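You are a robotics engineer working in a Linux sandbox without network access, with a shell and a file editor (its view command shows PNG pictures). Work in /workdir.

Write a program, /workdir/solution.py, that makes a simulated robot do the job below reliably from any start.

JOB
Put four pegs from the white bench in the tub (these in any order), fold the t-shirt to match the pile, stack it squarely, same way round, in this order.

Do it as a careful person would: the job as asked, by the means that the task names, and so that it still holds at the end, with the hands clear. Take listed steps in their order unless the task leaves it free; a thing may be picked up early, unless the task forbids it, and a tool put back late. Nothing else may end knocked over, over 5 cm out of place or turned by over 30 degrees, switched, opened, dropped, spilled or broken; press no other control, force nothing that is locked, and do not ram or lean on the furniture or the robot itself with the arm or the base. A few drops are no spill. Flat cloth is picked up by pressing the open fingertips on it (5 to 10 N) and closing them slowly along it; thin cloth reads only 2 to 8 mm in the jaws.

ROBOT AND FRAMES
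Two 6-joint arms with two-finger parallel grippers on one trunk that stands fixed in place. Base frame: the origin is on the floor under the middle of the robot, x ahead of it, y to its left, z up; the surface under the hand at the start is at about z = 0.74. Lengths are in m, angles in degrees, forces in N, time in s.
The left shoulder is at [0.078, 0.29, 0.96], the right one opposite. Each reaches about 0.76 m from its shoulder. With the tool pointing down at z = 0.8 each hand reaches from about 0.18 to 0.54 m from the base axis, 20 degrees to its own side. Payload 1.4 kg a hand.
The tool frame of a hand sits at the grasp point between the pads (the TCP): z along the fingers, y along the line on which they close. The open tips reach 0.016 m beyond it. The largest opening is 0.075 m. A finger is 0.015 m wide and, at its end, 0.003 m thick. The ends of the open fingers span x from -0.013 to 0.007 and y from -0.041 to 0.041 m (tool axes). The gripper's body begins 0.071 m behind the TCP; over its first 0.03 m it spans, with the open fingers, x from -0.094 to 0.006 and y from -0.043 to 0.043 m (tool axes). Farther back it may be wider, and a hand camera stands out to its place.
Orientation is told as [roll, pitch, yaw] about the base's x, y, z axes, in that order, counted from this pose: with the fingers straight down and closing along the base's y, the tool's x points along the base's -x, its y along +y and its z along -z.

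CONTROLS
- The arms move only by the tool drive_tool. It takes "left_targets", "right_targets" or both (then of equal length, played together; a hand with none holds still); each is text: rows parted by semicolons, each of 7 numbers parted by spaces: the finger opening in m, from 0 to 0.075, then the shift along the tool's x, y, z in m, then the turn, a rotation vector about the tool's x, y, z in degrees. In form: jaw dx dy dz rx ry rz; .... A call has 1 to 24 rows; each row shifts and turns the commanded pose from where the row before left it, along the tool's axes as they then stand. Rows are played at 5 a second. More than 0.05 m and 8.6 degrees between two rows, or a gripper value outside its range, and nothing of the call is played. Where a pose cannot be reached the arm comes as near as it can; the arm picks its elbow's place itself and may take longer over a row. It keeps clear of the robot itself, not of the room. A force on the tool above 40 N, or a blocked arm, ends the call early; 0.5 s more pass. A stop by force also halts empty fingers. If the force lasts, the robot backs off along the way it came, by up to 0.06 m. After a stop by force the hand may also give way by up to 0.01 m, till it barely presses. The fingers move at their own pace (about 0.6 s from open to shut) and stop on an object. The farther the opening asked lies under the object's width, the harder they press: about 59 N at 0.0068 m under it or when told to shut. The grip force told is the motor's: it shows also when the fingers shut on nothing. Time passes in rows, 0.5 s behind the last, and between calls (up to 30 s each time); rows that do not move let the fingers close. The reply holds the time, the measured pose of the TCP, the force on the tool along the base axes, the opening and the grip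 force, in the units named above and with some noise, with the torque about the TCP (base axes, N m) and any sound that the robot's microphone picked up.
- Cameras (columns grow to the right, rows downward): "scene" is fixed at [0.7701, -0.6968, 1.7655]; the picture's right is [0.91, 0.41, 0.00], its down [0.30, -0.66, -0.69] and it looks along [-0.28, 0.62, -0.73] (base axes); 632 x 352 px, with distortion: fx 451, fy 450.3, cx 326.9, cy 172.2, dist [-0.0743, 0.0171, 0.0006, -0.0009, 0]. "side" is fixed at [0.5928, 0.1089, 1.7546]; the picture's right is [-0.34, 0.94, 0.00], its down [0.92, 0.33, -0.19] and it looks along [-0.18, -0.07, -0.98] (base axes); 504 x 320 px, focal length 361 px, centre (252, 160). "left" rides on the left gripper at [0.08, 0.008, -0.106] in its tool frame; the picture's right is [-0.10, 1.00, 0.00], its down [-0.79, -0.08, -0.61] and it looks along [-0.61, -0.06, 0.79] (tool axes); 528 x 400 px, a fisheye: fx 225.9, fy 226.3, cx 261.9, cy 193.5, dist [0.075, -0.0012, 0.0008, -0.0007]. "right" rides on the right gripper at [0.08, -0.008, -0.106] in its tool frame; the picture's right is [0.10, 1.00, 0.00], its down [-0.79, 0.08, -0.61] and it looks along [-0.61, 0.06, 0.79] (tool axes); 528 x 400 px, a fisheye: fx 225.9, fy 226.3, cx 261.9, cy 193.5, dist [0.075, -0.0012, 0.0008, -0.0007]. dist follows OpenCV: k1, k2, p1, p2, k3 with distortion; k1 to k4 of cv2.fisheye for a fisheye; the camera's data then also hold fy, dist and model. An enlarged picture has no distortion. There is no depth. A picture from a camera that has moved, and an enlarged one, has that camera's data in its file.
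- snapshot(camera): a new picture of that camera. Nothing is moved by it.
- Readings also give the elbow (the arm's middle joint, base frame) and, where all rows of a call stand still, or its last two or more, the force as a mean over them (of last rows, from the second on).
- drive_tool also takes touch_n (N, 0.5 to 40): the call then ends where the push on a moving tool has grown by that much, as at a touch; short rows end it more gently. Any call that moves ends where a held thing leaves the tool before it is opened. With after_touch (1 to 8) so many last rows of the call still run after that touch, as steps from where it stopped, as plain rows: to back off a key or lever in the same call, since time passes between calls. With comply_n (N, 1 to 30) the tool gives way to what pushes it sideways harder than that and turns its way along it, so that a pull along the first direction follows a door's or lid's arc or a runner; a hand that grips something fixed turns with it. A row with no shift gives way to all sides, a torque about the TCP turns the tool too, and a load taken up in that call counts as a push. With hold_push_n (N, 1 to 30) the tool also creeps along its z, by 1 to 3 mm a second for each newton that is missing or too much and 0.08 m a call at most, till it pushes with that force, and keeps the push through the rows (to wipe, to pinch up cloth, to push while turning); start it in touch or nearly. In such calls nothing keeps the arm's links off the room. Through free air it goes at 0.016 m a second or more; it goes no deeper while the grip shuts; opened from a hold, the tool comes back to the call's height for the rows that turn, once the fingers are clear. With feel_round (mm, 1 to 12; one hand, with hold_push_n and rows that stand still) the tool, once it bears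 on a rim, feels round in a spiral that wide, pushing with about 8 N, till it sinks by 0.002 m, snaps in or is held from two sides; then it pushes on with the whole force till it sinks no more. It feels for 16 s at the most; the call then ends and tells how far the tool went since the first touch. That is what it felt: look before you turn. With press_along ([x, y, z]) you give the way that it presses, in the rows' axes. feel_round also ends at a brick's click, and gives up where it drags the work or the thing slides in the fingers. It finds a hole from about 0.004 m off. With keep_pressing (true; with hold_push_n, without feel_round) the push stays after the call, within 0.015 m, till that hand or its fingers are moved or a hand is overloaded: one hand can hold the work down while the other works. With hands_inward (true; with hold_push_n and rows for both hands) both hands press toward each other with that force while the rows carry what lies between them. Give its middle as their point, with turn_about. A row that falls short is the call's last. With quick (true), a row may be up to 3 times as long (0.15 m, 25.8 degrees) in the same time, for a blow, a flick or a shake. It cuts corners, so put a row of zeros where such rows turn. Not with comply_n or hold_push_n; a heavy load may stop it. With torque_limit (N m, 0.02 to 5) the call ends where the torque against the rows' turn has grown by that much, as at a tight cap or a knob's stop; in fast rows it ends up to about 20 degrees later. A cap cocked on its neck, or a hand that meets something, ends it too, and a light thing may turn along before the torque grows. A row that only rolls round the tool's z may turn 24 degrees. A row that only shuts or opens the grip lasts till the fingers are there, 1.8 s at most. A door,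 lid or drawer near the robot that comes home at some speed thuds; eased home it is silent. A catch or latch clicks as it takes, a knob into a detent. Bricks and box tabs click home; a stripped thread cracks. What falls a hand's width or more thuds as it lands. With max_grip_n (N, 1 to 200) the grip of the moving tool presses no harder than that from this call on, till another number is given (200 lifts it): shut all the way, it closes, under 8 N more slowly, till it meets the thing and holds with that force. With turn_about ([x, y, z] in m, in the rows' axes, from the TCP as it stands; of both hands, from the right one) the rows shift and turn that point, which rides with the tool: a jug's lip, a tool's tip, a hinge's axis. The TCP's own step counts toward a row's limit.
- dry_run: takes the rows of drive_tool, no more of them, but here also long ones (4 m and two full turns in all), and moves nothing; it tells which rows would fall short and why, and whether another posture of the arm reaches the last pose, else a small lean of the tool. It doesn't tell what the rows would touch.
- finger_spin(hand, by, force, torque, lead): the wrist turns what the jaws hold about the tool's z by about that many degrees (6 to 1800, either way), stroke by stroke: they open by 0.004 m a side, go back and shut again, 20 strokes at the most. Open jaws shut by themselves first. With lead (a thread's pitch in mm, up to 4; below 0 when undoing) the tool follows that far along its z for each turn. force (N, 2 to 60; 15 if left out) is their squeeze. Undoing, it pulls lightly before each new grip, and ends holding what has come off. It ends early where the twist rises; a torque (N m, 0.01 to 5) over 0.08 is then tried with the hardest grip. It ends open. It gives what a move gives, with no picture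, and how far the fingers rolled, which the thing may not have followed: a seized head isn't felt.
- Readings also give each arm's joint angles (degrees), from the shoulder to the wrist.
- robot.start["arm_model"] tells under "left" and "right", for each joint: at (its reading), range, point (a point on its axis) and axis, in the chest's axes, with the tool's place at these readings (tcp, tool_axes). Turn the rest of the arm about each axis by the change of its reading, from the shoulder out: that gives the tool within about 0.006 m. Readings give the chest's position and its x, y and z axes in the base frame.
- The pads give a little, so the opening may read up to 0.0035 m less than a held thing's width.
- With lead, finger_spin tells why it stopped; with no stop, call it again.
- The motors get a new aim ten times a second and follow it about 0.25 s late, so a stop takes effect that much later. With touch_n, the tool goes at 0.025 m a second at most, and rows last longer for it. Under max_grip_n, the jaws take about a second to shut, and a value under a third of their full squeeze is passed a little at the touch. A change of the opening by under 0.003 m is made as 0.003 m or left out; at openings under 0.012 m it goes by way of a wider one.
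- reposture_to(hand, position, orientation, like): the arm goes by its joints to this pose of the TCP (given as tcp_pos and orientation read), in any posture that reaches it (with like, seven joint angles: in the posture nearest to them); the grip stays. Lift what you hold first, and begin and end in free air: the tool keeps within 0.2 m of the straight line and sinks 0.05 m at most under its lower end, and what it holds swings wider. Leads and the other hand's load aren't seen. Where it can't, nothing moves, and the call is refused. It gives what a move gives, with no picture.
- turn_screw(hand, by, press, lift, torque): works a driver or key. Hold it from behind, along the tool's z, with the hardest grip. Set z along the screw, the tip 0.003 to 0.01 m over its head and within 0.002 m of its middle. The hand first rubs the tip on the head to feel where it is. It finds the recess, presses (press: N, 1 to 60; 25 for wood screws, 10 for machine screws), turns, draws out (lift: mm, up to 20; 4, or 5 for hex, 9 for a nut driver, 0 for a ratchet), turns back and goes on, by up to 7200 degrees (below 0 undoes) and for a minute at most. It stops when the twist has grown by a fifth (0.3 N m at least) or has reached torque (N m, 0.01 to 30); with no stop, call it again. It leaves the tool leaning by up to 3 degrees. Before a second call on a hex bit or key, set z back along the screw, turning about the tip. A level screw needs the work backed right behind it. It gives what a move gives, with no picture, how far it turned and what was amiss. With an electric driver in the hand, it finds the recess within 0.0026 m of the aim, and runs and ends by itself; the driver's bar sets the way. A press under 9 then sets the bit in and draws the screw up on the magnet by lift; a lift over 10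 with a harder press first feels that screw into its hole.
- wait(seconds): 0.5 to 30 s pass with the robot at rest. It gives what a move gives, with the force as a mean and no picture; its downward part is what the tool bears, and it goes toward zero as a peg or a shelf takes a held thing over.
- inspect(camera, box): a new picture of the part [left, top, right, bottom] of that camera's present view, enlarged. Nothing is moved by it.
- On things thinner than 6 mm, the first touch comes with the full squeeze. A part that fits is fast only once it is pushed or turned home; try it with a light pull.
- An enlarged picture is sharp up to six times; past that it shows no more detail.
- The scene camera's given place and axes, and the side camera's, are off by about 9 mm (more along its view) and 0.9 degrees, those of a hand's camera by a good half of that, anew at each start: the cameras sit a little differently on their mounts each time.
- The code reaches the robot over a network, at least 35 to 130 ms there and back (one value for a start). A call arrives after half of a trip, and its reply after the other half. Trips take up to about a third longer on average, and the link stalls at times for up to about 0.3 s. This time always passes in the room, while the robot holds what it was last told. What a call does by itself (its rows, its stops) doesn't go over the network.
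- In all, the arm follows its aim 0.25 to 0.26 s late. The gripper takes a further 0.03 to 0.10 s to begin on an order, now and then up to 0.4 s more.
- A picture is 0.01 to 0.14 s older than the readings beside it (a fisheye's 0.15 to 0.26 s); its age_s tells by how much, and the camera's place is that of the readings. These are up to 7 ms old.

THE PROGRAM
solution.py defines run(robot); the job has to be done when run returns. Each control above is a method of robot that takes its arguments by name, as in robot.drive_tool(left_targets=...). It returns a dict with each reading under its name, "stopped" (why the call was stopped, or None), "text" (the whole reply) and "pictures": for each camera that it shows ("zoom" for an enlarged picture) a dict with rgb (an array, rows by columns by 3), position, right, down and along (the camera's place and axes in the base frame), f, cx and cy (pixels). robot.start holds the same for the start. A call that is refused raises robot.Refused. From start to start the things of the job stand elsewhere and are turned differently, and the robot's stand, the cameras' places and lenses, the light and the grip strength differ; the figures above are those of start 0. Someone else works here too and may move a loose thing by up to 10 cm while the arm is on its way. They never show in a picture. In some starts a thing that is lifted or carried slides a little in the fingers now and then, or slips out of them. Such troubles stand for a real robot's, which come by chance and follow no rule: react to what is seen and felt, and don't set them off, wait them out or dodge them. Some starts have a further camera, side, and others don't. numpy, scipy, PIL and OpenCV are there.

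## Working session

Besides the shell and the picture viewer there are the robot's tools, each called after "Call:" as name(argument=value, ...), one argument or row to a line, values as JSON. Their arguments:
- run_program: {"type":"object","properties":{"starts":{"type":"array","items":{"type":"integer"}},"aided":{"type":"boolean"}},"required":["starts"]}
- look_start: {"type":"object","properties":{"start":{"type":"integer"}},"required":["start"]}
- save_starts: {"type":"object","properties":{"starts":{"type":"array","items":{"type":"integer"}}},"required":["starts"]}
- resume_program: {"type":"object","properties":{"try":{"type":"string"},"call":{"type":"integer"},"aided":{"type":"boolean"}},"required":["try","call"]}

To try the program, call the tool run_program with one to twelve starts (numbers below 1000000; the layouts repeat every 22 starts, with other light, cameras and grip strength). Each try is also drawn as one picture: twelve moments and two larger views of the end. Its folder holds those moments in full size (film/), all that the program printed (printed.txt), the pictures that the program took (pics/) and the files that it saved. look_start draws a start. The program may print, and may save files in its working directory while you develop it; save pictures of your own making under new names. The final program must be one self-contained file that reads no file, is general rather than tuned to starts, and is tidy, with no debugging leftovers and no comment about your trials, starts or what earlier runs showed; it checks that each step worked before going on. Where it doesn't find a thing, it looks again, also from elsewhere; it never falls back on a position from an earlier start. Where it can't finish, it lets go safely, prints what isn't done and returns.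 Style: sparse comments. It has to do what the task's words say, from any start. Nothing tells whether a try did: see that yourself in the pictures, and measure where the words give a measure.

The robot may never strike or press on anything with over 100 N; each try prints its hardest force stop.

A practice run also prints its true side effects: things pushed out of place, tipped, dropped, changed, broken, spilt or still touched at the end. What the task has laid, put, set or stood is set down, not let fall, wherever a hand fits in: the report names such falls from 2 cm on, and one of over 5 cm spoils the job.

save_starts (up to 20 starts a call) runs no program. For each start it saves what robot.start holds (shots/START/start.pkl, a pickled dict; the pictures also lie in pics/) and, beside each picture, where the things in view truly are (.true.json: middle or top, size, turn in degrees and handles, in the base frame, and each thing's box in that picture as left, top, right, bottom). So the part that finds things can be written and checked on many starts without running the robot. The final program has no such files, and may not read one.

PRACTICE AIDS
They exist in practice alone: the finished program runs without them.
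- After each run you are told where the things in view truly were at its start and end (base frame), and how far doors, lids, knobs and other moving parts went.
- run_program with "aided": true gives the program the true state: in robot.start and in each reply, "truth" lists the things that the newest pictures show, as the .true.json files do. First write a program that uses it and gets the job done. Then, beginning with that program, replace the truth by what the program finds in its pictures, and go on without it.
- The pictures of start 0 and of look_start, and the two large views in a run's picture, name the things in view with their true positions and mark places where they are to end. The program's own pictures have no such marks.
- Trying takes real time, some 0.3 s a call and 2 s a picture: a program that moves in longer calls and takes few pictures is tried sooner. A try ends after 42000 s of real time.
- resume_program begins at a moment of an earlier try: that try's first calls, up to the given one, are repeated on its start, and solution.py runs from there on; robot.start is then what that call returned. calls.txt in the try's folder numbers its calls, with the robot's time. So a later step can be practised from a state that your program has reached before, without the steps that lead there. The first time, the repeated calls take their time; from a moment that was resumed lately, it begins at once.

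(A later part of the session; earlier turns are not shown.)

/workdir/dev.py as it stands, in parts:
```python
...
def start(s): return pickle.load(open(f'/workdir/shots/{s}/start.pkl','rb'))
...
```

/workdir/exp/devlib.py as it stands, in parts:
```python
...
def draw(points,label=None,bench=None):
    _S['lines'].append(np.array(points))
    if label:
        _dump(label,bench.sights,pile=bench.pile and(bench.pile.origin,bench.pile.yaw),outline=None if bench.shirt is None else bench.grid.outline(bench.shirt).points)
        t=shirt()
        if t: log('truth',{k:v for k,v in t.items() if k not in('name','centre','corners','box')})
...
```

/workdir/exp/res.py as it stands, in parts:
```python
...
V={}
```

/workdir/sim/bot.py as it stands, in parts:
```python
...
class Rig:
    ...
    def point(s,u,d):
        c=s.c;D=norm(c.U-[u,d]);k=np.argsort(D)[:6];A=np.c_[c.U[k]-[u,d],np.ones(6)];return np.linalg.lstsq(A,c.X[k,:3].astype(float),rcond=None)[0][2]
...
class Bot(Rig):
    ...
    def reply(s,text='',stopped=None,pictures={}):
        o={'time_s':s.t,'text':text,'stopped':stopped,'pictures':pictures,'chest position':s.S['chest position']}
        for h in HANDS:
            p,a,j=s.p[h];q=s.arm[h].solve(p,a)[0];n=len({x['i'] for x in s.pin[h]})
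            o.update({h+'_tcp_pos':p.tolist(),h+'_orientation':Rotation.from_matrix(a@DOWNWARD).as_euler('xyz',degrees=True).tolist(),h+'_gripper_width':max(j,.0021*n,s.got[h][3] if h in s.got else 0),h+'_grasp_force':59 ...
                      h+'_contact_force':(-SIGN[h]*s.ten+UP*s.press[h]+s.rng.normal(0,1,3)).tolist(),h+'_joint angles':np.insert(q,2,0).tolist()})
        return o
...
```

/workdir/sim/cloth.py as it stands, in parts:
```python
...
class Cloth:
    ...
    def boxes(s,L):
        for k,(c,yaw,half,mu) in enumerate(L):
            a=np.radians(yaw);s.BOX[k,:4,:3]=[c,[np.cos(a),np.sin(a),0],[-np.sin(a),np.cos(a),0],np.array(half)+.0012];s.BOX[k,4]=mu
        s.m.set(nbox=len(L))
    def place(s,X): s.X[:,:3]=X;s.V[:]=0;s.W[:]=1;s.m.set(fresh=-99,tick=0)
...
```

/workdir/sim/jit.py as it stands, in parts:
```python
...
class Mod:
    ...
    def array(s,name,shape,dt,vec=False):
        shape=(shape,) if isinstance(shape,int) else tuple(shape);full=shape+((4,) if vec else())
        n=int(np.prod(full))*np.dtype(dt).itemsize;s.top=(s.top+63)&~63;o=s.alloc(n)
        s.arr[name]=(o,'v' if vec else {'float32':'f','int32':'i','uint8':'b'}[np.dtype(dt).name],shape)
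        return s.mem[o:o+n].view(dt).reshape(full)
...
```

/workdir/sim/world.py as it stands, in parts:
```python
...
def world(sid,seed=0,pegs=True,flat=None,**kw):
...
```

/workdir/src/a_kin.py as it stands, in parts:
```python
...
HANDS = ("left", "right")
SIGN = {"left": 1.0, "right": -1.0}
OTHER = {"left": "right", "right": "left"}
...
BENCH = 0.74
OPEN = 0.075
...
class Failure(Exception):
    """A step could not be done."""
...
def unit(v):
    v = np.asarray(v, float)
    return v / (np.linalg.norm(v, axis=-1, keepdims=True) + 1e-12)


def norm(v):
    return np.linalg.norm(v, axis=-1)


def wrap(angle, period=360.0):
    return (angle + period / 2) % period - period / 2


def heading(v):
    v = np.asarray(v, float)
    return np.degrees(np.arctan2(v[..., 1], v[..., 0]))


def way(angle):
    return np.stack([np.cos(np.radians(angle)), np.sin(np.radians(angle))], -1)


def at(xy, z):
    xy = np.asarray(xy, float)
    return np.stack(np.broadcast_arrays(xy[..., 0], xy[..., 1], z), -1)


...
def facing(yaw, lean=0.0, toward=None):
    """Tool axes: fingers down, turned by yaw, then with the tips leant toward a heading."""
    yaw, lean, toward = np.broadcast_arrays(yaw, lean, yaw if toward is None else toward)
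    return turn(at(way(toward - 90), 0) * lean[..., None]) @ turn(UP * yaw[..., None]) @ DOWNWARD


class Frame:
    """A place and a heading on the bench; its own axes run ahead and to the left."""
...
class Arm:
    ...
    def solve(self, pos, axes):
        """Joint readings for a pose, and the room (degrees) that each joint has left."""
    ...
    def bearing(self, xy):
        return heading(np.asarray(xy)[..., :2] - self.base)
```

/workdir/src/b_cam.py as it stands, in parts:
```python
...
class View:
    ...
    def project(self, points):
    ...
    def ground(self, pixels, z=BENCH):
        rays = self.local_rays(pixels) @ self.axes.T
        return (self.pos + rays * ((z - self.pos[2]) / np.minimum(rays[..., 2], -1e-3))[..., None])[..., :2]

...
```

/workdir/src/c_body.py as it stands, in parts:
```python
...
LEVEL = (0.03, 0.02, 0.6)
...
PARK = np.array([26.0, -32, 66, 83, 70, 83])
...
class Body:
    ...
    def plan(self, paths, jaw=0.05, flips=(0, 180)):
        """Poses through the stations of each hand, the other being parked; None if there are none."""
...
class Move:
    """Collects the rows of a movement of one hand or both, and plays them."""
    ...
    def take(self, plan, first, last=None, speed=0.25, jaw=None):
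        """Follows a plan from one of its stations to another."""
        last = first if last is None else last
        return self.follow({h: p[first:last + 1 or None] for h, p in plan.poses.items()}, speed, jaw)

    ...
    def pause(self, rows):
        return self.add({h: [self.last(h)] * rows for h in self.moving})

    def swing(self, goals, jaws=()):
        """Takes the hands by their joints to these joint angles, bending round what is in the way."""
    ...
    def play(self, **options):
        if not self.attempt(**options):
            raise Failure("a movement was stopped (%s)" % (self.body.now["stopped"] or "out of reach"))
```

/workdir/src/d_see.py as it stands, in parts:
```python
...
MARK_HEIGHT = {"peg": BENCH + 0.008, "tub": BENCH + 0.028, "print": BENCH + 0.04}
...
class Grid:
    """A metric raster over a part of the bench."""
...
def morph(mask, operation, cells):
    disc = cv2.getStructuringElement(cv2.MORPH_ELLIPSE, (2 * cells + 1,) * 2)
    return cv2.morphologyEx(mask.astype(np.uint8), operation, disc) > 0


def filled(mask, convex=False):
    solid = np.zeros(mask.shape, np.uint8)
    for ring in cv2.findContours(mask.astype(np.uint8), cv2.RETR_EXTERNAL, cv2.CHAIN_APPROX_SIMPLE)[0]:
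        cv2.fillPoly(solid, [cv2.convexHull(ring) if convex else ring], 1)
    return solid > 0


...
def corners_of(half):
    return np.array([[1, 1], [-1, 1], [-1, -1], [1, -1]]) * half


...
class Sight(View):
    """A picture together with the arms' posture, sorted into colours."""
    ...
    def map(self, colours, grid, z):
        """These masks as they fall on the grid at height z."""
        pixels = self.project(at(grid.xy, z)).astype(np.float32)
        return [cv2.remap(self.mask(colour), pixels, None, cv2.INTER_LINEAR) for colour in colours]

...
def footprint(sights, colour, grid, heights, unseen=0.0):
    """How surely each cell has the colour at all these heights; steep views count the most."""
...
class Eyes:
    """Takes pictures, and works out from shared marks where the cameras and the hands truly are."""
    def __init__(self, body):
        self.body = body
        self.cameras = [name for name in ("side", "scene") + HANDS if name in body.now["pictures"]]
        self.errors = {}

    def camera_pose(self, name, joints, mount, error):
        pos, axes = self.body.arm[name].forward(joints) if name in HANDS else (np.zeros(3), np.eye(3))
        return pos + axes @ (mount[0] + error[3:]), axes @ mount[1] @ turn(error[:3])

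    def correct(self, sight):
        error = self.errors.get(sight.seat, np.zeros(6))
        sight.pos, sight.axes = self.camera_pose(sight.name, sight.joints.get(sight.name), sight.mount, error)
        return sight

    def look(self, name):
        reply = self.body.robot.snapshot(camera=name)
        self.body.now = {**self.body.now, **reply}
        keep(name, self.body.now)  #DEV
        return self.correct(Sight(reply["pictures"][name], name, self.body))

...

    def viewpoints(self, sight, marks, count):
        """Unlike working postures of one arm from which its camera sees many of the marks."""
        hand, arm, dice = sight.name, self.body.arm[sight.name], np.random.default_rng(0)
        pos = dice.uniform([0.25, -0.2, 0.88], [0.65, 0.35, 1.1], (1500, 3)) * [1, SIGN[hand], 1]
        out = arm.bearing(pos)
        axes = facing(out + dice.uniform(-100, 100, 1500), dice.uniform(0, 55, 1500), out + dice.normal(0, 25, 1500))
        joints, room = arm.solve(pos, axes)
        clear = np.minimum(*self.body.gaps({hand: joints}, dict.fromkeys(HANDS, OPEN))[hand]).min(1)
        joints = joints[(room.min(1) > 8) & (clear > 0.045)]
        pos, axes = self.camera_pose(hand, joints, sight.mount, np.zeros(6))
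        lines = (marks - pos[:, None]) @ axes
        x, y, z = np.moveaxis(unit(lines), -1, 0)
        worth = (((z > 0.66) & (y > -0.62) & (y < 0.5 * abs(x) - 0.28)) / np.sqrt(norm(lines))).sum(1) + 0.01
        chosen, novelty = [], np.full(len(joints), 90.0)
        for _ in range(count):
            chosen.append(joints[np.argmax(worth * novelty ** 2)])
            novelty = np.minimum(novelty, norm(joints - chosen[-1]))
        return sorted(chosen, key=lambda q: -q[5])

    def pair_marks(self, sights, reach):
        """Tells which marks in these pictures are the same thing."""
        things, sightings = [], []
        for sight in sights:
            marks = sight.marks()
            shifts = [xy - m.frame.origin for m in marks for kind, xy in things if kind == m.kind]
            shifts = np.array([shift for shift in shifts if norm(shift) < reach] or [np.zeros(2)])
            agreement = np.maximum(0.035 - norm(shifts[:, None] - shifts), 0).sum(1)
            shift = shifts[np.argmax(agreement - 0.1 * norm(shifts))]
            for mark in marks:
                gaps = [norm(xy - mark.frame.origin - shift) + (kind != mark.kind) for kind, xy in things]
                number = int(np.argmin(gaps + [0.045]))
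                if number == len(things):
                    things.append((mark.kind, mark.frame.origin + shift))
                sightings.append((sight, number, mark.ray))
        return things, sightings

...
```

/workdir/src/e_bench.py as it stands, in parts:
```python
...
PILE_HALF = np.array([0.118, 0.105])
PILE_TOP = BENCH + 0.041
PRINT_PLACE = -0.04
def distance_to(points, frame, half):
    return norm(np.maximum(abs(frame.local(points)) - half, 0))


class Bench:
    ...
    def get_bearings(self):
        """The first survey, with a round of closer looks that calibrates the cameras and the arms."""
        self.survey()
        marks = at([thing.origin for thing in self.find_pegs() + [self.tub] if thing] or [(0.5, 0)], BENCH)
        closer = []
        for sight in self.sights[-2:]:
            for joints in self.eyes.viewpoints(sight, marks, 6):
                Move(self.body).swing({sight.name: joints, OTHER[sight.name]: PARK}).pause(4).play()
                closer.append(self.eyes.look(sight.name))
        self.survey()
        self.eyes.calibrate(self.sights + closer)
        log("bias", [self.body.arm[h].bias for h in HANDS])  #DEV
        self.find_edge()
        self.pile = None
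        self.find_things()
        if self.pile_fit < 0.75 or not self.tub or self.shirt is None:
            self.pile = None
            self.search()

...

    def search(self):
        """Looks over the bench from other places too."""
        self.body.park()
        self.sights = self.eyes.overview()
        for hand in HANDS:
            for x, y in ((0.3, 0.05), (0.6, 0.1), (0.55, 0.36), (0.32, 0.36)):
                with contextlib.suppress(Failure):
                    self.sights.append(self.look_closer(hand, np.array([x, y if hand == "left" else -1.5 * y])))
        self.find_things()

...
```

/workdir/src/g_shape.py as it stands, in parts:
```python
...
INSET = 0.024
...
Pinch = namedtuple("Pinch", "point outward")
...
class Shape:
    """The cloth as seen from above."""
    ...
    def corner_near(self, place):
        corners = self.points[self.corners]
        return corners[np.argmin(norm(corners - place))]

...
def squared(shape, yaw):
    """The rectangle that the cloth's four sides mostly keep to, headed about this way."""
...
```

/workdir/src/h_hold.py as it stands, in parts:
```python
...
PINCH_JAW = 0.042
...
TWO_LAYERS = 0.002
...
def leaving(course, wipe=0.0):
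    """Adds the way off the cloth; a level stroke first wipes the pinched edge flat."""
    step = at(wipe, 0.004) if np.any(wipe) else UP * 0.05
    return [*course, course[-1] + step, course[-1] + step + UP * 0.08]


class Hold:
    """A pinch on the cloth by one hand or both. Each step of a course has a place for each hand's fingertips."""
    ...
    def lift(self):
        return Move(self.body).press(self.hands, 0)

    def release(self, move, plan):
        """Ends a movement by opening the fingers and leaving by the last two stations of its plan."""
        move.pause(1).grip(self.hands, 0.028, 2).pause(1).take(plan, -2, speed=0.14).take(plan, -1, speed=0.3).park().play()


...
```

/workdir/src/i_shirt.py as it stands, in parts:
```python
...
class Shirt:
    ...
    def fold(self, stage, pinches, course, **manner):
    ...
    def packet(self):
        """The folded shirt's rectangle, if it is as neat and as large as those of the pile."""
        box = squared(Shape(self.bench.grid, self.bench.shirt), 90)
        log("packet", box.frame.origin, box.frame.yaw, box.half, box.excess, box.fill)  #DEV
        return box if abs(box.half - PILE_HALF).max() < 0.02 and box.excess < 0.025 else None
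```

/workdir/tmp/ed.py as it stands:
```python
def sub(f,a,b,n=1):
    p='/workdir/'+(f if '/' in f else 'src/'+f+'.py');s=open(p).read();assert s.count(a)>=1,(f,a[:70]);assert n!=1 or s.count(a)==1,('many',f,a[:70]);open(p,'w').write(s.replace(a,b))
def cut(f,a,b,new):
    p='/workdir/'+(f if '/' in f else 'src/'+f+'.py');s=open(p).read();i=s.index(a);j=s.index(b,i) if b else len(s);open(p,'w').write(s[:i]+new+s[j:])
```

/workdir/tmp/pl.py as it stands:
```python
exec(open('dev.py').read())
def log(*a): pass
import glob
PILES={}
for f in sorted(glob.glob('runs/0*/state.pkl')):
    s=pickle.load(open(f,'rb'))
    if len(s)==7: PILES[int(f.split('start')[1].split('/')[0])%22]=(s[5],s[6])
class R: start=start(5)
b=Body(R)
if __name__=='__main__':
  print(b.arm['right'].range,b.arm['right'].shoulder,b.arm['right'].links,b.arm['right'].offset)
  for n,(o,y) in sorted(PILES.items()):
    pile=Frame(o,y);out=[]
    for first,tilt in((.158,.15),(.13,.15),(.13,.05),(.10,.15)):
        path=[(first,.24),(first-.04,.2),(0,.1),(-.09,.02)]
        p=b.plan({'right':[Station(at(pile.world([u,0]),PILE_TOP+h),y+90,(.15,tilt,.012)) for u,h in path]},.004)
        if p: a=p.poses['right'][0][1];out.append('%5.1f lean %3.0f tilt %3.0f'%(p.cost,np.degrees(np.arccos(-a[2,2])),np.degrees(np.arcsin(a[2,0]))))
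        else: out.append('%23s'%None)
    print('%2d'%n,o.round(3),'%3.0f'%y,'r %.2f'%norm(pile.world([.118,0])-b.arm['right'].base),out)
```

View /workdir/v/a.png

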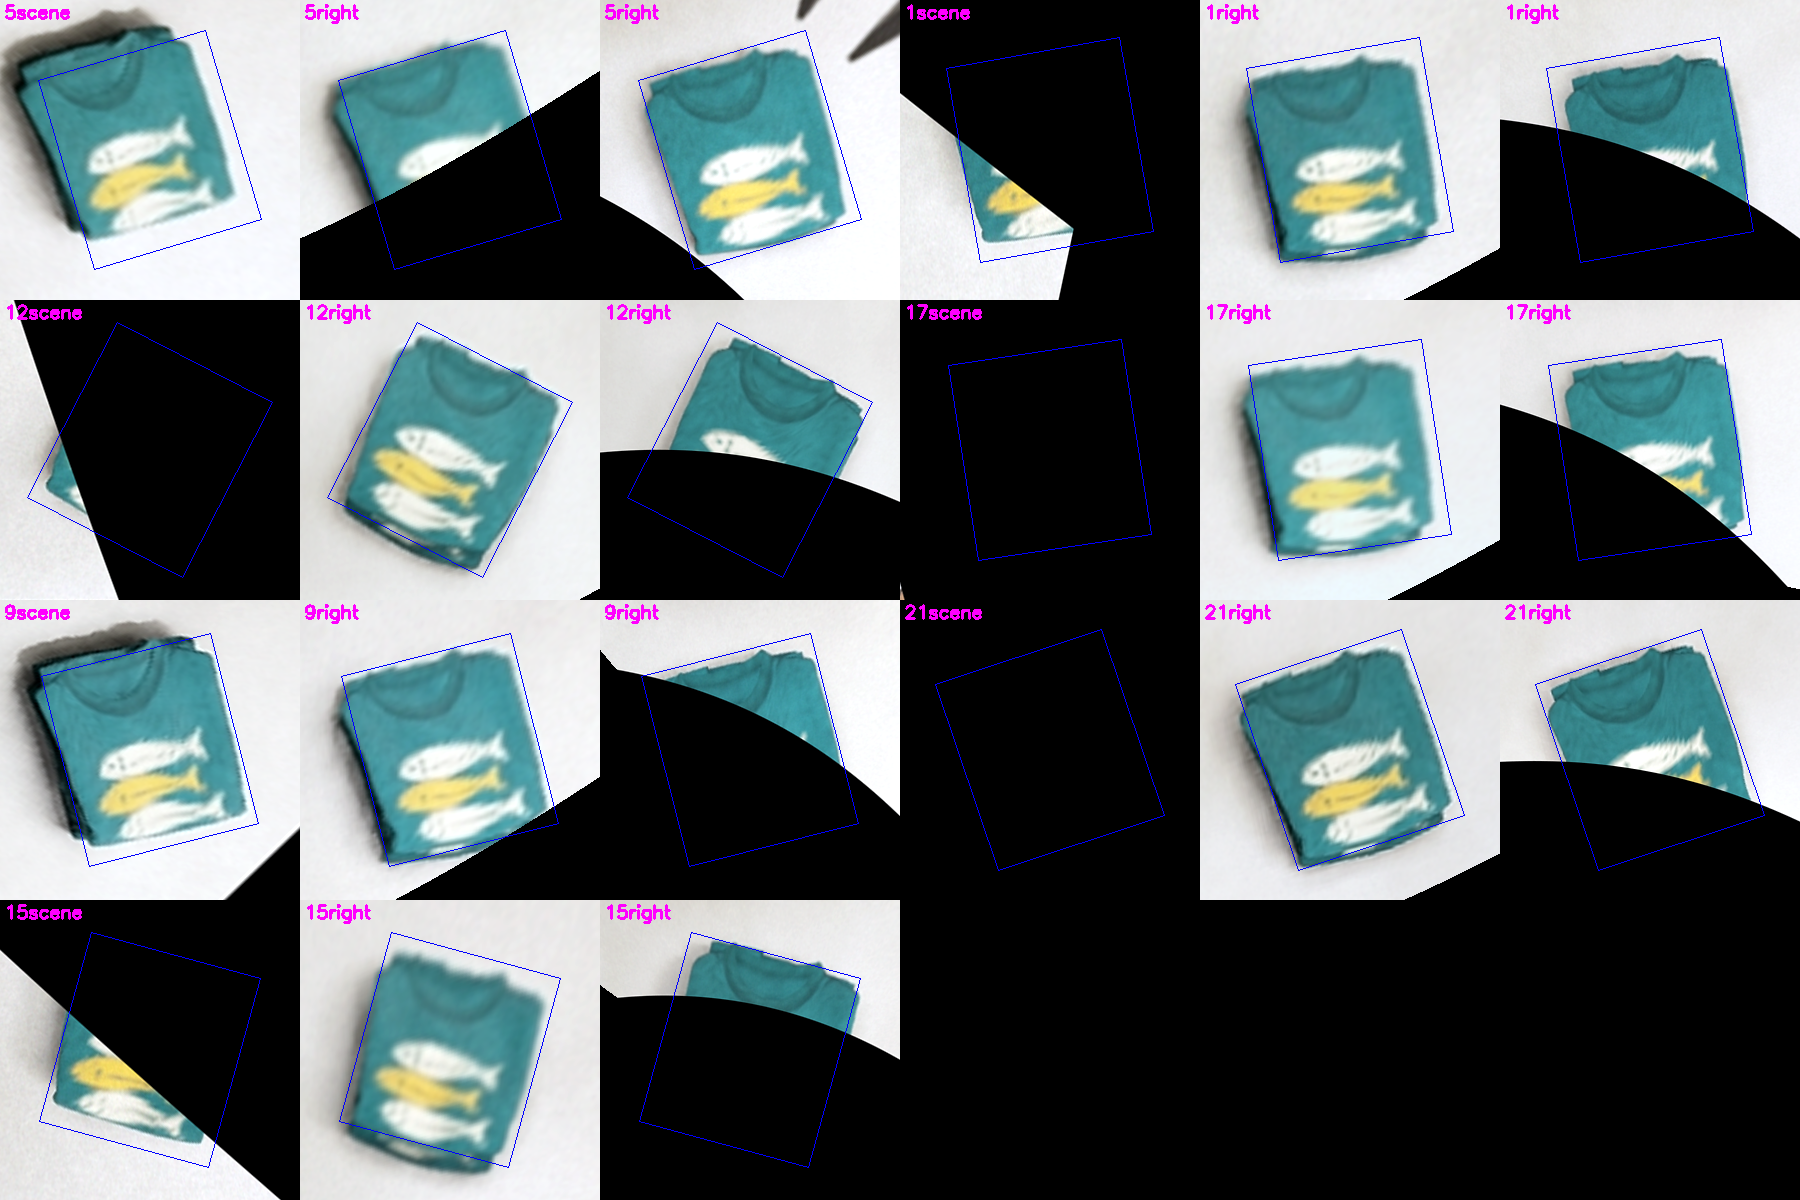

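```bash
cd /workdir
sed -n 1,183p src/a_kin.py | grep -nE "^def |^class |    def |^[A-Z_]+ =" ; sed -n '/^class Frame/,/^def /p;/^def facing/,/^$/p;/^def wrap/,/^$/p' src/a_kin.py; head -22 src/a_kin.py; cat dev.py; grep -vE "seen|stretch|choice|truth" runs/020_start21/log.txt | cut -c1-170 | sed -n '1,45p;$p'; tail -8 runs/020_start21/log.txt | cut -c1-200
```

```text
11:HANDS = ("left", "right")
12:SIGN = {"left": 1.0, "right": -1.0}
13:OTHER = {"left": "right", "right": "left"}
14:UP = np.array([0.0, 0.0, 1.0])
15:DOWNWARD = np.diag([-1.0, 1.0, -1.0])
16:BENCH = 0.74
17:OPEN = 0.075
18:TIP = 0.016
19:JOINTS = [0, 1, 3, 4, 5, 6]
20:STRAIGHT = 12.0
21:STIFFNESS = np.array([75.0, 75, 75, 14, 14, 14])
22:HAND_BALLS = np.array([[-0.044, 0, -0.168, 0.036], [-0.048, 0, -0.11, 0.043],
24:FINGER_BALLS = np.array([[-0.078, 0.013, -0.063, 0.021], [-0.014, 0.013, -0.064, 0.021],
28:class Failure(Exception):
34:def unit(v):
39:def norm(v):
43:def wrap(angle, period=360.0):
47:def heading(v):
52:def way(angle):
56:def at(xy, z):
61:def turn(vector):
66:def turn_of(matrix):
70:def apply(matrix, vector):
74:def facing(yaw, lean=0.0, toward=None):
80:class Frame:
83:    def __init__(self, origin, yaw):
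87:    def world(self, points):
90:    def local(self, points):
94:class Arm:
97:    def __init__(self, hand, model, chest):
123:    def chain(self, q):
131:    def forward(self, q):
135:    def balls(self, q, jaw=OPEN):
146:    def solve(self, pos, axes):
170:    def outreach(self, q):
175:    def pressing(self, q):
182:    def bearing(self, xy):
def wrap(angle, period=360.0):
    return (angle + period / 2) % period - period / 2

def facing(yaw, lean=0.0, toward=None):
    """Tool axes: fingers down, turned by yaw, then with the tips leant toward a heading."""
    yaw, lean, toward = np.broadcast_arrays(yaw, lean, yaw if toward is None else toward)
    return turn(at(way(toward - 90), 0) * lean[..., None]) @ turn(UP * yaw[..., None]) @ DOWNWARD

class Frame:
    """A place and a heading on the bench; its own axes run ahead and to the left."""

    def __init__(self, origin, yaw):
        self.origin, self.yaw = np.array(origin[:2], float), float(wrap(yaw))
        self.axes = way([self.yaw, self.yaw + 90])

    def world(self, points):
        return np.asarray(points, float) @ self.axes + self.origin

    def local(self, points):
        return (np.asarray(points, float)[..., :2] - self.origin) @ self.axes.T


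class Arm:
    """Kinematics of one arm, from the robot's arm model; all of it works on stacks of poses."""

    def __init__(self, hand, model, chest):
        self.hand = hand
        self.q0 = np.array(model["at"], float)[JOINTS]
        self.range = np.array(model["range"], float)[JOINTS]
        self.point = np.array(model["point"], float)[JOINTS] + chest
        self.axis = unit(np.array(model["axis"], float)[JOINTS])
        self.tcp0 = np.array(model["tcp"], float) + chest
        self.axes0 = Rotation.from_matrix(np.array(model["tool_axes"], float).T).as_matrix()
        p, a = self.point, self.axis
        along = np.linalg.lstsq(np.c_[a[4], -a[5]], p[5] - p[4], rcond=None)[0][0]
        wrist = p[4] = p[4] + along * a[4]
        self.base = p[0][:2]
        self.offset = self.axes0.T @ (self.tcp0 - wrist)
        self.shoulder = np.array([norm(p[1][:2] - self.base), p[1][2]])
        self.links = [norm(p[2] - p[1]), norm(p[3] - p[2]), norm(wrist - p[3])]
        across = np.cross(UP, at(unit(wrist[:2] - self.base), 0))
        self.sense = np.sign([a[0][2], 1, 1, 1, a[4] @ np.cross(wrist - p[3], across), a[5] @ self.axes0[:, 2]])
        upper, fore, _ = self.links
        self.longest = np.sqrt(upper ** 2 + fore ** 2 + 2 * upper * fore * np.cos(np.radians(STRAIGHT)))
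        self.zero = self.bias = np.zeros(6)
        self.zero = self.q0 - self.solve(self.tcp0, self.axes0)[0]
        knee = p[2] + 0.035 * unit(p[3] - p[2]) + 0.04 * np.cross(unit(p[3] - p[2]), across)
        self.flesh = {1: np.c_[np.linspace(p[1], p[2], 5)[1:], [0.048, 0.048, 0.048, 0.058]],
                      2: np.c_[np.linspace(knee, p[3], 6), [0.084, 0.055, 0.044, 0.042, 0.046, 0.051]],
                      3: np.c_[[wrist + 0.068 * a[4] * self.sense[4]], [0.044]]}

    def chain(self, q):
        """The rotation and shift that each joint's link has made since the start."""
        rot, shift = np.eye(3), np.zeros(3)
        steps = turn(self.axis * (np.asarray(q) + self.bias - self.q0)[..., None])
        for point, step in zip(self.point, np.moveaxis(steps, -3, 0)):
            rot, shift = rot @ step, apply(rot, point - step @ point) + shift
            yield rot, shift

    def forward(self, q):
        rot, shift = list(self.chain(q))[-1]
        return rot @ self.tcp0 + shift, rot @ self.axes0

    def balls(self, q, jaw=OPEN):
        """Balls (x, y, z, radius) that cover the arm; the last four are the fingers' ends."""
        links = list(self.chain(q))
        finger = FINGER_BALLS + [0, jaw / 2, 0, 0]
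        hand = np.vstack([HAND_BALLS, np.stack([finger, finger * [1, -1, 1, 1]], 1).reshape(-1, 4)])
        parts = {**self.flesh, 5: np.c_[self.tcp0 + hand[:, :3] @ self.axes0.T, hand[:, 3]]}
        centres = np.concatenate([part[:, :3] @ np.swapaxes(links[i][0], -1, -2) + links[i][1][..., None, :]
                                  for i, part in parts.items()], -2)
        radii = np.concatenate([part[:, 3:] for part in parts.values()])
        return np.concatenate([centres, radii + 0 * centres[..., :1]], -1)

    def solve(self, pos, axes):
        """Joint readings for a pose, and the room (degrees) that each joint has left."""
        wrist = pos - axes @ self.offset
        flat = wrist[..., :2] - self.base
        radius = norm(flat) + 1e-9
        c, s = flat[..., 0] / radius, flat[..., 1] / radius
        x, z = ((c * v[..., 0] + s * v[..., 1], c * v[..., 1] - s * v[..., 0], v[..., 2])
                for v in (axes[..., 0], axes[..., 2]))
        pitch, side = np.arctan2(z[0], -z[2]), np.arcsin(np.clip(z[1], -1, 1))
        cp, sp = np.sin(pitch), np.cos(pitch)
        roll = np.arctan2(x[0] * z[1] * cp + x[1] * (z[2] * sp - z[0] * cp) - x[2] * z[1] * sp,
                          x[0] * sp + x[2] * cp)
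        upper, fore, last = self.links
        r, h = radius - last * cp - self.shoulder[0], wrist[..., 2] + last * sp - self.shoulder[1]
        cos_bend = (r * r + h * h - upper ** 2 - fore ** 2) / (2 * upper * fore)
        bend = np.arccos(np.clip(cos_bend, -1, np.cos(np.radians(STRAIGHT - 2))))
        first = -np.arctan2(h, r) - np.arctan2(fore * np.sin(bend), upper + fore * np.cos(bend))
        raw = np.degrees(np.stack([np.arctan2(s, c), first, bend, np.pi / 2 - pitch - first - bend, side, roll], -1))
        middle = self.range.mean(1)
        q = middle + wrap(self.zero + self.sense * raw - self.bias - middle)
        room = np.minimum(q - self.range[:, 0], self.range[:, 1] - q)
        room[..., 2] = np.minimum(2 + 500 * (self.longest - np.hypot(r, h)), self.range[2, 1] - q[..., 2])
        return q, room

    def outreach(self, q):
        """How far the wrist is ahead of the axis of the first joint."""
        pitches = np.cumsum(np.radians(q + self.bias - self.zero)[..., 1:4], -1)
        return self.shoulder[0] + np.cos(pitches) @ self.links

    def pressing(self, q):
        """By how much the joints' aims must lead them for the fingertips to press down with one newton."""
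        pos, axes = self.forward(q)
        levers = [np.cross(rot @ axis, pos + TIP * axes[:, 2] - rot @ point - shift)[2]
                  for axis, point, (rot, shift) in zip(self.axis, self.point, self.chain(q))]
        return np.degrees(-np.array(levers) / STIFFNESS)

    def bearing(self, xy):
        return heading(np.asarray(xy)[..., :2] - self.base)
import contextlib
import itertools
from collections import namedtuple

import cv2
import numpy as np
from scipy import ndimage, optimize
from scipy.spatial import cKDTree
from scipy.spatial.transform import Rotation

HANDS = ("left", "right")
SIGN = {"left": 1.0, "right": -1.0}
OTHER = {"left": "right", "right": "left"}
UP = np.array([0.0, 0.0, 1.0])
DOWNWARD = np.diag([-1.0, 1.0, -1.0])
BENCH = 0.74
OPEN = 0.075
TIP = 0.016
JOINTS = [0, 1, 3, 4, 5, 6]
STRAIGHT = 12.0
STIFFNESS = np.array([75.0, 75, 75, 14, 14, 14])
HAND_BALLS = np.array([[-0.044, 0, -0.168, 0.036], [-0.048, 0, -0.11, 0.043],
import glob,pickle,json,sys,os
for _f in sorted(glob.glob('/workdir/src/[a-y]_*.py')): exec(compile(open(_f).read(),_f,'exec'))
from mont import mont
np.set_printoptions(precision=4,suppress=True,linewidth=170)
def start(s): return pickle.load(open(f'/workdir/shots/{s}/start.pkl','rb'))
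def truth(s):
    T={}
    for f in glob.glob(f'/workdir/shots/{s}/pics/*.true.json'):
        for t in json.load(open(f))['things']:
            t.pop('box',None); T[json.dumps(t)]=t
    return list(T.values())
def load(png,name=None):
    d=json.load(open(png[:-4]+'.json'));d['rgb']=cv2.imread(png)[...,::-1]
    return View(d,name or png.split('_')[-1][:-4])
def ortho(v,x0=-.1,x1=1.1,y0=-1,y1=.7,res=.004,z=.74):
    X,Y=np.meshgrid(np.arange(x1,x0,-res),np.arange(y1,y0,-res),indexing='ij')
    p=v.project(np.dstack([X,Y,X*0+z])).astype(np.float32)
    return cv2.remap(v.rgb,p[...,0],p[...,1],cv2.INTER_LINEAR)[...,::-1].copy()
[0 0s 0] variant {'pre': ('left', 'right'), 'inset': 0.04, 'up': 0.045, 'end': 0.015, 'splay': 0}
[5 3s 15] pegs [[array([0.262, 0.508]), 94], [array([0.558, 0.313]), -180], [array([0.48 , 0.234]), 135], [array([0.457, 0.546]), 40]]
[34 38s 138] bias [array([-0.103,  0.242, -0.684, -3.764, -1.846,  2.416]), array([-0.88 ,  0.951, -0.181, -1.239,  0.837, -2.424])]
[34 38s 139] edge [ 0.164 -0.003] -1.0 75
[34 38s 140] pegs [[array([0.572, 0.298]), 0], [array([0.492, 0.217]), 135], [array([0.275, 0.496]), 90], [array([0.474, 0.53 ]), 45]]
[34 38s 140] tub plan 21.893 [0.37 0.32] 90.0 [ 0.733 -0.381 -0.563]
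[36 44s 155] tub moved? 0.1389
[36 44s 155] FAIL the tub has moved
[41 46s 167] pegs [[array([0.572, 0.298]), -180], [array([0.493, 0.218]), 135], [array([0.275, 0.496]), 90], [array([0.474, 0.53 ]), 45]]
[41 46s 167] tub plan 22.0907 [0.37 0.32] 90.0 [ 0.735 -0.38  -0.562]
[43 55s 190] tub gripped [0.74  0.398 0.778] 0.0026 [-0.2  0.4  0.6]
[45 60s 210]   > left hand out of reach, approached as far as the arm can: row 6 (row 6: the arm would meet the robot's body; short by 0.003 m and 0.0 degrees)
[45 60s 210] cut [['left', array([ 20.881,   3.723, 169.575, -39.147, 116.575,  12.62 ]), array([-0.103,  0.242, -0.684, -3.764, -1.846,  2.416]), 12, [[0.3, 20.1, 147.3,
[45 60s 210] FAIL a movement was stopped (out of reach)
[53 67s 237] pegs [[array([0.492, 0.217]), 135], [array([0.275, 0.498]), 90], [array([0.571, 0.293]), 8], [array([0.471, 0.532]), 39]]
[55 70s 247] peg left [0.275 0.498] 0.0971 [array([-0.011,  0.015])]
[56 74s 258] gripped [0.264 0.513 0.745] 0.0158 [-0.4 -0.9  1.2]
[58 77s 270] tub moved? 0.0
[59 79s 278] lowered [0.374 0.306 0.762] 0.0156 [ 0.   0.5 -0.1]
[65 84s 296] pegs [[array([0.493, 0.218]), 135], [array([0.571, 0.293]), 8], [array([0.471, 0.532]), 40]]
[67 87s 307] peg left [0.471 0.532] 0.5615 [array([0.008, 0.004])]
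[68 91s 320] gripped [0.481 0.536 0.746] 0.0144 [ 1.9  1.4 -0.6]
[70 94s 331] tub moved? 0.0
[71 96s 339] lowered [0.364 0.352 0.757] 0.0144 [ 0.1 -0.4  1.9]
[77 100s 358] pegs [[array([0.493, 0.218]), 135], [array([0.571, 0.294]), 9]]
[79 103s 367] peg left [0.571 0.294] 0.1641 [array([-0.032,  0.005])]
[80 108s 381] gripped [0.541 0.298 0.748] 0.017 [-0.3  0.1  1.4]
[82 110s 393] tub moved? 0.0
[83 112s 401] lowered [0.391 0.332 0.773] 0.017 [-1.6 -0.5 11.2]
[89 117s 420] pegs [[array([0.493, 0.218]), 135]]
[91 120s 430] peg left [0.493 0.218] 0.0024 [array([0., 0.])]
[92 124s 441] gripped [0.494 0.217 0.746] 0.0146 [-0.1 -0.2  1.8]
[94 127s 455] tub moved? 0.0
[95 129s 461] lowered [0.37  0.332 0.769] 0.0146 [-0.1  0.4 -0.2]
[101 134s 478] pegs []
[101 134s 479] tub plan 2.7634 [0.48 0.38] -180.0 [ 0.011  0.001 -1.   ]
[103 137s 486] tub moved? 0.0
[104 141s 497] tub gripped [0.361 0.394 0.769] 0.0026 [-0.7  0.1  0.7]
[111 149s 529] pegs []
[112 155s 669] pinched [[0.3547, 0.1568, 0.7443], [0.5222, 0.0572, 0.7409]] [0.0034, 0.0014] [9.9, 5.4]
[123 182s 1530] pinched [[0.3446, 0.1972, 0.7421], [0.4163, -0.1324, 0.7381]] [0.004, 0.0046] [10.6, 5.4]
[134 204s 2053] pinched [[0.5317, 0.1575, 0.7428], [0.5436, -0.1343, 0.7375]] [0.004, 0.0032] [6.1, 5.0]
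[145 222s 2448] pinched [[0.3149, -0.0747, 0.7474], [0.6541, -0.0625, 0.738]] [0.0044, 0.0028] [7.9, 3.9]
[156 244s 2946] pinched [[0.5569, 0.1525, 0.7443], [0.4828, -0.1728, 0.7349]] [0.004, 0.0028] [6.0, 4.3]
[164 254s 3171] one side 0.7986 [0.403 0.046] 91.3641 [1.0, 0.0, 0.0] [0.0104, 0.0]
[248 398s 6867] END 13 packet True 
[227 375s 6394] tow [0.0367, array([[-0.47 ,  0.883, -0.   ],
       [ 0.026,  0.014, -1.   ]]), array([[-0.312,  0.947, -0.08 ],
       [ 0.11 , -0.047, -0.993]])]
[228 379s 6536] pinched [[0.451, -0.099, 0.7404]] [0.0024] [7.1]
[237 388s 6834] seen [['tub', array([0.477, 0.385]), 0], ['pile', array([ 0.467, -0.428]), 18]] 0.885
[244 398s 6862] FAIL the tub cannot be reached
[248 398s 6867] seen [['tub', array([0.477, 0.386]), -180], ['pile', array([ 0.467, -0.428]), 18]] 0.885
[248 398s 6867] END 13 packet True 
```

```bash
cd /workdir; export OPENBLAS_NUM_THREADS=1; cat > src/j_stack.py <<'E'
# ---------------------------------------------------------------- stacking

TOWING = (0.1, 0.008, 0.008)
TOW_INSET = 0.035
PACKET_HEIGHT = 0.022


def drawbar(grip):
    """How far behind the gripped spot the point lies about which a dragged packet turns."""
    return norm(grip) + PILE_HALF @ PILE_HALF / 3 / norm(grip)


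def trailed(packet, grip, place):
    """Where a packet gets to when the gripped spot is drawn a short way to a place."""
    yaw = heading(place - packet.world(grip - drawbar(grip) * unit(grip))) - heading(grip)
    return Frame(Frame(place, yaw).world(-grip), yaw)


def towpath(packet, pile, grip, handles):
    """Places for the gripped spot, and how far the packet has turned at each; it follows like a trailer."""
    headings = way(np.array([packet.yaw, pile.yaw]) + heading(grip) + [0, V.get("over", 0)])
    first, last = np.array([packet.world(grip), pile.world(grip + V.get("shift", 0))]) - drawbar(grip) * headings
    lead, trail = norm(last - first) * np.array(handles)[:, None] * headings
    knots, share = [first, first + lead, last - trail, last], np.linspace(0, 1, 200)[:, None]
    axle = sum(weight * share ** k * (1 - share) ** (3 - k) * knots[k] for k, weight in enumerate((1, 3, 3, 1)))
    ahead = unit(np.gradient(axle, axis=0, edge_order=2))
    track = axle + drawbar(grip) * ahead
    done = np.r_[0, np.cumsum(norm(np.diff(track, axis=0)))]
    marks = np.searchsorted(done, np.linspace(0, done[-1] - 1e-6, 15))
    return track[marks], wrap(heading(ahead[marks]) - heading(ahead[0]))


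def misalignment(packet, pile):
    """How far the packet's edges are from the pile's, where they are farthest."""
    return abs(pile.local(packet.world(corners_of(PILE_HALF))) - corners_of(PILE_HALF)).max()


class Stack:
    """Tows the packet by a corner of its fold up onto the pile; it never hangs, so it stays folded."""

    def __init__(self, bench):
        self.bench, self.body = bench, bench.body
        self.packet = self.emblem = self.corners = None
        self.misses, self.done = 0, False

    def from_above(self, xy, z):
        """The cloth round a place and the prints on it, as the right hand sees them from straight above."""
        sight, grid = self.bench.look_down("right", at(xy, z)), Grid(xy - 0.3, xy + 0.3, 0.002)
        self.bench.sights.append(sight)  #DEV
        blobs = grid.blobs(morph(footprint([sight], "garment", grid, [z - 0.01]) > 0.5, cv2.MORPH_OPEN, 2), 0.015)
        if not blobs:
            raise Failure("there is no cloth where it was seen before")
        cloth = min(blobs, key=lambda blob: norm(grid.xy[blob].mean(0) - xy))
        prints = [Frame(sight.ground(sight.project(at(mark.frame.origin, MARK_HEIGHT["print"])), z), mark.frame.yaw)
                  for mark in sight.marks(["print"])]
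        return Shape(grid, filled(cloth, convex=True)), prints

    def size_up(self, guess):
        """Measures the pile, and the packet with the places of its print and of the corners of its fold."""
        bench = self.bench
        shape, prints = self.from_above(bench.pile.origin, PILE_TOP)
        box = squared(shape, bench.pile.yaw)
        log("pile", bench.pile.origin, bench.pile.yaw, box.frame.origin, box.frame.yaw, box.half, [(box.frame.local(p.origin), wrap(p.yaw - box.frame.yaw - 90, 180)) for p in prints])  #DEV
        bench.pile = box.frame
        shape, prints = self.from_above(guess.origin, BENCH + PACKET_HEIGHT)
        box = squared(shape, guess.yaw)
        mark = min(prints, key=lambda mark: norm(mark.origin - box.frame.origin))
        self.packet, self.emblem = box.frame, Frame(box.frame.local(mark.origin), mark.yaw - box.frame.yaw)
        self.corners = [box.frame.local(shape.corner_near(corner)) for corner in box.frame.world(corners_of(box.half)[[2, 1]])]
        log("packet", box.frame.origin, box.frame.yaw, box.half, self.emblem.origin, wrap(self.emblem.yaw - 90, 180), self.corners)  #DEV

    def locate(self):
        """Finds the packet by its print, near where it should be, and judges how it lies."""
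        pile = self.bench.pile
        floor = np.interp(norm(self.packet.origin - pile.origin), [0.1, 0.22], [PILE_TOP, BENCH])
        shape, prints = self.from_above(pile.origin if floor == PILE_TOP else self.packet.origin, floor + PACKET_HEIGHT)
        mark = max(prints, key=lambda mark: norm(mark.origin - pile.world([PRINT_PLACE, 0])))
        yaw = self.packet.yaw + wrap(mark.yaw - self.emblem.yaw - self.packet.yaw, 180)
        self.packet = Frame(Frame(mark.origin, yaw).world(-self.emblem.origin), yaw)
        local = pile.local(shape.points)
        log("lies", pile.local(self.packet.origin), wrap(yaw - pile.yaw), misalignment(self.packet, pile), local.min(0), local.max(0))  #DEV
        draw(self.packet.world(corners_of(PILE_HALF)), "lies", self.bench)  #DEV

    def grip(self, corner):
        return corner - (V.get("inset", TOW_INSET) + 0.006 * min(self.misses, 2)) * unit(np.sign(corner))

    def tows(self):
        """Ways to bring the packet onto the pile, the most gently curved first."""
        for handles in ((0.25, 0.2), (0.15, 0.15), (0.1, 0.1), (0.05, 0.06)):
            grip = self.grip(self.corners[0])
            yield grip, *towpath(self.packet, self.bench.pile, grip, handles)

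    def tugs(self):
        """Short pulls at either corner that square the packet up, the better one first."""
        options, shifts = [], Grid((-0.05, -0.05), (0.051, 0.051), 0.003).xy.reshape(-1, 2)
        for grip in map(self.grip, self.corners):
            places = self.packet.world(grip + shifts[shifts @ unit(grip) > -0.006])
            ends = [trailed(self.packet, grip, place) for place in places]
            flaws = [misalignment(end, self.bench.pile) for end in ends]
            best = np.argmin(flaws)
            options.append((flaws[best], grip, np.array([self.packet.world(grip), places[best]]), [0, wrap(ends[best].yaw - self.packet.yaw)]))
        log("tugs", [(o[0], self.packet.local(o[2][1]) - o[1]) for o in options])  #DEV
        return [option[1:] for option in sorted(options, key=lambda option: option[0])]

    def pull(self):
        pile = self.bench.pile
        for grip, track, turns in self.tugs() if misalignment(self.packet, pile) < 0.07 else self.tows():
            pinch = Pinch(track[0], self.packet.yaw + heading(np.sign(grip)))
            gaps = distance_to(track, pile, PILE_HALF)
            heights = np.r_[np.interp(gaps[:-1], [0.05, 0.12], [PILE_TOP + V.get("up", 0.025), BENCH + 0.018]), PILE_TOP + 0.015]
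            course = leaving(at(track, heights)[:, None], V.get("swipe", 0.015) * way(pinch.outward + turns[-1]))
            hold = Hold(self.body, [pinch], course, ["right"], np.r_[turns, turns[-1], turns[-1]], LEVEL, TOWING,
                        BENCH if gaps[0] > 0.005 else PILE_TOP + V.get("floor", 0.003), PINCH_JAW + TOW_INSET - INSET)
            log("tow", hold.plan and hold.plan.cost, grip, pile.local(track).tolist(), turns)  #DEV
            if hold.plan:
                draw(self.packet.world(corners_of(PILE_HALF))); draw(np.array(course)[:, 0], "tow", self.bench)  #DEV
                self.misses += 1
                hold.pinch(TWO_LAYERS)
                self.misses, self.bench.pile_covered, self.packet = 0, True, pile
                return hold.release(hold.lift().take(hold.plan, 0, -3, speed=V.get("tow", 0.18) if len(track) > 2 else 0.06), hold.plan)
        raise Failure("the right hand cannot draw the shirt onto the pile")
E
cd tmp; python3 - <<'E'
from ed import *
sub('../src/e_bench.py','''    def search(self):''','''    def look_down(self, hand, point):
        """A picture by one hand from as straight above a point as the arm allows."""
        Move(self.body).swing({hand: self.eyes.lookout(hand, point), OTHER[hand]: PARK}, {hand: 0.015}).pause(4).play()
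        return self.eyes.look(hand)

    def search(self):''')
cut('../src/d_see.py','    def viewpoints(','    def pair_marks(','''    def postures(self, hand, low, high, count):
        """Free postures of one arm with its hand inside a box, and where its camera is in each."""
        arm, dice = self.body.arm[hand], np.random.default_rng(0)
        pos = dice.uniform(low, high, (count, 3))
        out = arm.bearing(pos)
        axes = facing(out + dice.uniform(-100, 100, count), dice.uniform(0, 55, count), out + dice.normal(0, 25, count))
        joints, room = arm.solve(pos, axes)
        joints = joints[room.min(1) > 8]
        joints = joints[np.minimum(*self.body.gaps({hand: joints}, dict.fromkeys(HANDS, OPEN))[hand]).min(1) > 0.045]
        return joints, *self.camera_pose(hand, joints, self.mounts[hand], np.zeros(6))

    def viewpoints(self, hand, marks, count):
        """Unlike working postures of one arm from which its camera sees many of the marks."""
        middle, half = np.array([0.45, 0.075 * SIGN[hand], 0.99]), np.array([0.2, 0.275, 0.11])
        joints, pos, axes = self.postures(hand, middle - half, middle + half, 1500)
        lines = (marks - pos[:, None]) @ axes
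        x, y, z = np.moveaxis(unit(lines), -1, 0)
        worth = (((z > 0.66) & (y > -0.62) & (y < 0.5 * abs(x) - 0.28)) / np.sqrt(norm(lines))).sum(1) + 0.01
        chosen, novelty = [], np.full(len(joints), 90.0)
        for _ in range(count):
            chosen.append(joints[np.argmax(worth * novelty ** 2)])
            novelty = np.minimum(novelty, norm(joints - chosen[-1]))
        return sorted(chosen, key=lambda q: -q[5])

    def lookout(self, hand, point):
        """The posture from which a hand's camera sees all round a point, most steeply and closely."""
        joints, pos, axes = self.postures(hand, point + [-0.2, -0.2, 0.22], point + [0.2, 0.2, 0.42], 12000)
        if not len(joints):
            raise Failure("the hand cannot get there to look")
        ring = at(point[:2] + 0.165 * way(np.arange(0, 360, 20)), point[2])
        x, y, _ = np.moveaxis(unit((ring - pos[:, None]) @ axes), -1, 0)
        hidden = np.max([-0.68 - y, y - 0.8 * abs(x) + 0.13, abs(x) - 0.8, 0 * x], (0, 2))
        return joints[np.argmin(3 * hidden + norm(pos[:, :2] - point[:2]) + 0.3 * pos[:, 2])]

''')
sub('../src/d_see.py','''        self.errors = {}
''','''        self.errors, self.mounts = {}, {}
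''')
sub('../src/d_see.py','''        return self.correct(Sight(reply["pictures"][name], name, self.body))''','''        sight = Sight(reply["pictures"][name], name, self.body)
        self.mounts[name] = sight.mount
        return self.correct(sight)''')
sub('../src/e_bench.py','''        for sight in self.sights[-2:]:
            for joints in self.eyes.viewpoints(sight, marks, 6):
                Move(self.body).swing({sight.name: joints, OTHER[sight.name]: PARK}).pause(4).play()
                closer.append(self.eyes.look(sight.name))''','''        for hand in HANDS:
            for joints in self.eyes.viewpoints(hand, marks, 6):
                Move(self.body).swing({hand: joints, OTHER[hand]: PARK}).pause(4).play()
                closer.append(self.eyes.look(hand))''')
E
cd ..; cat tmp/ed.py; grep -n "def pair_marks" -B3 src/d_see.py; cat src/b_cam.py | sed -n '/def project/,$p'
cat > tmp/tw1.py <<'E'
__name__='x';exec(open('tmp/pl.py').read());V={}
import time
E=Eyes(b);E.mounts['right']=Sight(R.start['pictures']['right'],'right',b).mount
class B: body=b
K=Stack(B);K.corners=[np.array([-.112,-.1]),np.array([-.112,.1])]
for n,(o,y) in sorted(PILES.items()):
    B.pile=pile=Frame(o,y);b.room.boxes['pile']=pile,PILE_HALF,BENCH,PILE_TOP
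    t=time.time();q=E.lookout('right',at(o,PILE_TOP));pos,axes=E.camera_pose('right',q,E.mounts['right'],np.zeros(6));t=time.time()-t
    ring=at(o+.165*way(np.arange(0,360,20)),PILE_TOP);x,yy,_=unit((ring-pos)@axes).T
    lane=np.clip(pile.world(corners_of(PILE_HALF))[:,1].max()+.3,-.04,.05);K.packet=Frame((.41,lane+.115),90);out=[]
    for grip,track,turns in K.tows():
        pinch=Pinch(track[0],K.packet.yaw-135);gaps=distance_to(track,pile,PILE_HALF);heights=np.r_[np.interp(gaps[:-1],[.05,.12],[PILE_TOP+.025,BENCH+.018]),PILE_TOP+.015]
        h=Hold(b,[pinch],leaving(at(track,heights)[:,None],.015*way(pinch.outward+turns[-1])),['right'],np.r_[turns,turns[-1],turns[-1]],LEVEL,TOWING,jaw=.053)
        out.append('%s r%.2f'%(h.plan and '%.1f lean%d'%(h.plan.cost,max(np.degrees(np.arccos(-a[2,2])) for p,a in h.plan.poses['right'])),norm(track-b.arm['right'].base).max()))
    print(n,o.round(2),round(y),'cam',(pos-at(o,PILE_TOP)).round(2),'hid %.2f %.2fs'%(np.max([-.68-yy,yy-.8*abs(x)+.13,abs(x)-.8]),t),out)
E
python3 - < tmp/tw1.py
```

```text
def sub(f,a,b,n=1):
    p='/workdir/'+(f if '/' in f else 'src/'+f+'.py');s=open(p).read();assert s.count(a)>=1,(f,a[:70]);assert n!=1 or s.count(a)==1,('many',f,a[:70]);open(p,'w').write(s.replace(a,b))
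def cut(f,a,b,new):
    p='/workdir/'+(f if '/' in f else 'src/'+f+'.py');s=open(p).read();i=s.index(a);j=s.index(b,i) if b else len(s);open(p,'w').write(s[:i]+new+s[j:])
252-            novelty = np.minimum(novelty, norm(joints - chosen[-1]))
253-        return sorted(chosen, key=lambda q: -q[5])
254-
255:    def pair_marks(self, sights, reach):
    def project(self, points):
        c = (np.asarray(points, float) - self.pos) @ self.axes
        if self.model == "fisheye":
            r = norm(c[..., :2])[..., None] + 1e-12
            angle = np.arctan2(r, c[..., 2:])
            xy, seen = c[..., :2] / r * self._spread(angle), angle < 1.05
        else:
            xy = c[..., :2] / np.maximum(c[..., 2:], 1e-6)
            seen = norm(xy)[..., None] < 1.6
            xy = self._bend(np.clip(xy, -2, 2))
        return np.where(seen, xy * self.focal + self.centre, -1e4)

    def local_rays(self, pixels):
        goal = (np.asarray(pixels, float) - self.centre) / self.focal
        if self.model == "fisheye":
            r = norm(goal)[..., None] + 1e-12
            table = np.linspace(0, 1.5, 300)
            angle = np.interp(r, self._spread(table), table)
            return np.concatenate([goal / r * np.sin(angle), np.cos(angle)], -1)
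        xy = goal.copy()
        for _ in range(10):
            xy += goal - self._bend(xy)
        return unit(np.concatenate([xy, np.ones_like(xy[..., :1])], -1))

    def ground(self, pixels, z=BENCH):
        rays = self.local_rays(pixels) @ self.axes.T
        return (self.pos + rays * ((z - self.pos[2]) / np.minimum(rays[..., 2], -1e-3))[..., None])[..., :2]

    def inside(self, pixels, border=0):
        return ((pixels >= border) & (pixels <= self.size - 1 - border)).all(-1)Traceback (most recent call last):
  File "<stdin>", line 2, in <module>
  File "/workdir/tmp/ed.py", line 2, in sub
    p='/workdir/'+(f if '/' in f else 'src/'+f+'.py');s=open(p).read();assert s.count(a)>=1,(f,a[:70]);assert n!=1 or s.count(a)==1,('many',f,a[:70]);open(p,'w').write(s.replace(a,b))
                                                        ~~~~^^^
FileNotFoundError: [Errno 2] No such file or directory: '/workdir/../src/e_bench.py'
Traceback (most recent call last):
  File "<stdin>", line 3, in <module>
AttributeError: 'Eyes' object has no attribute 'mounts'
```

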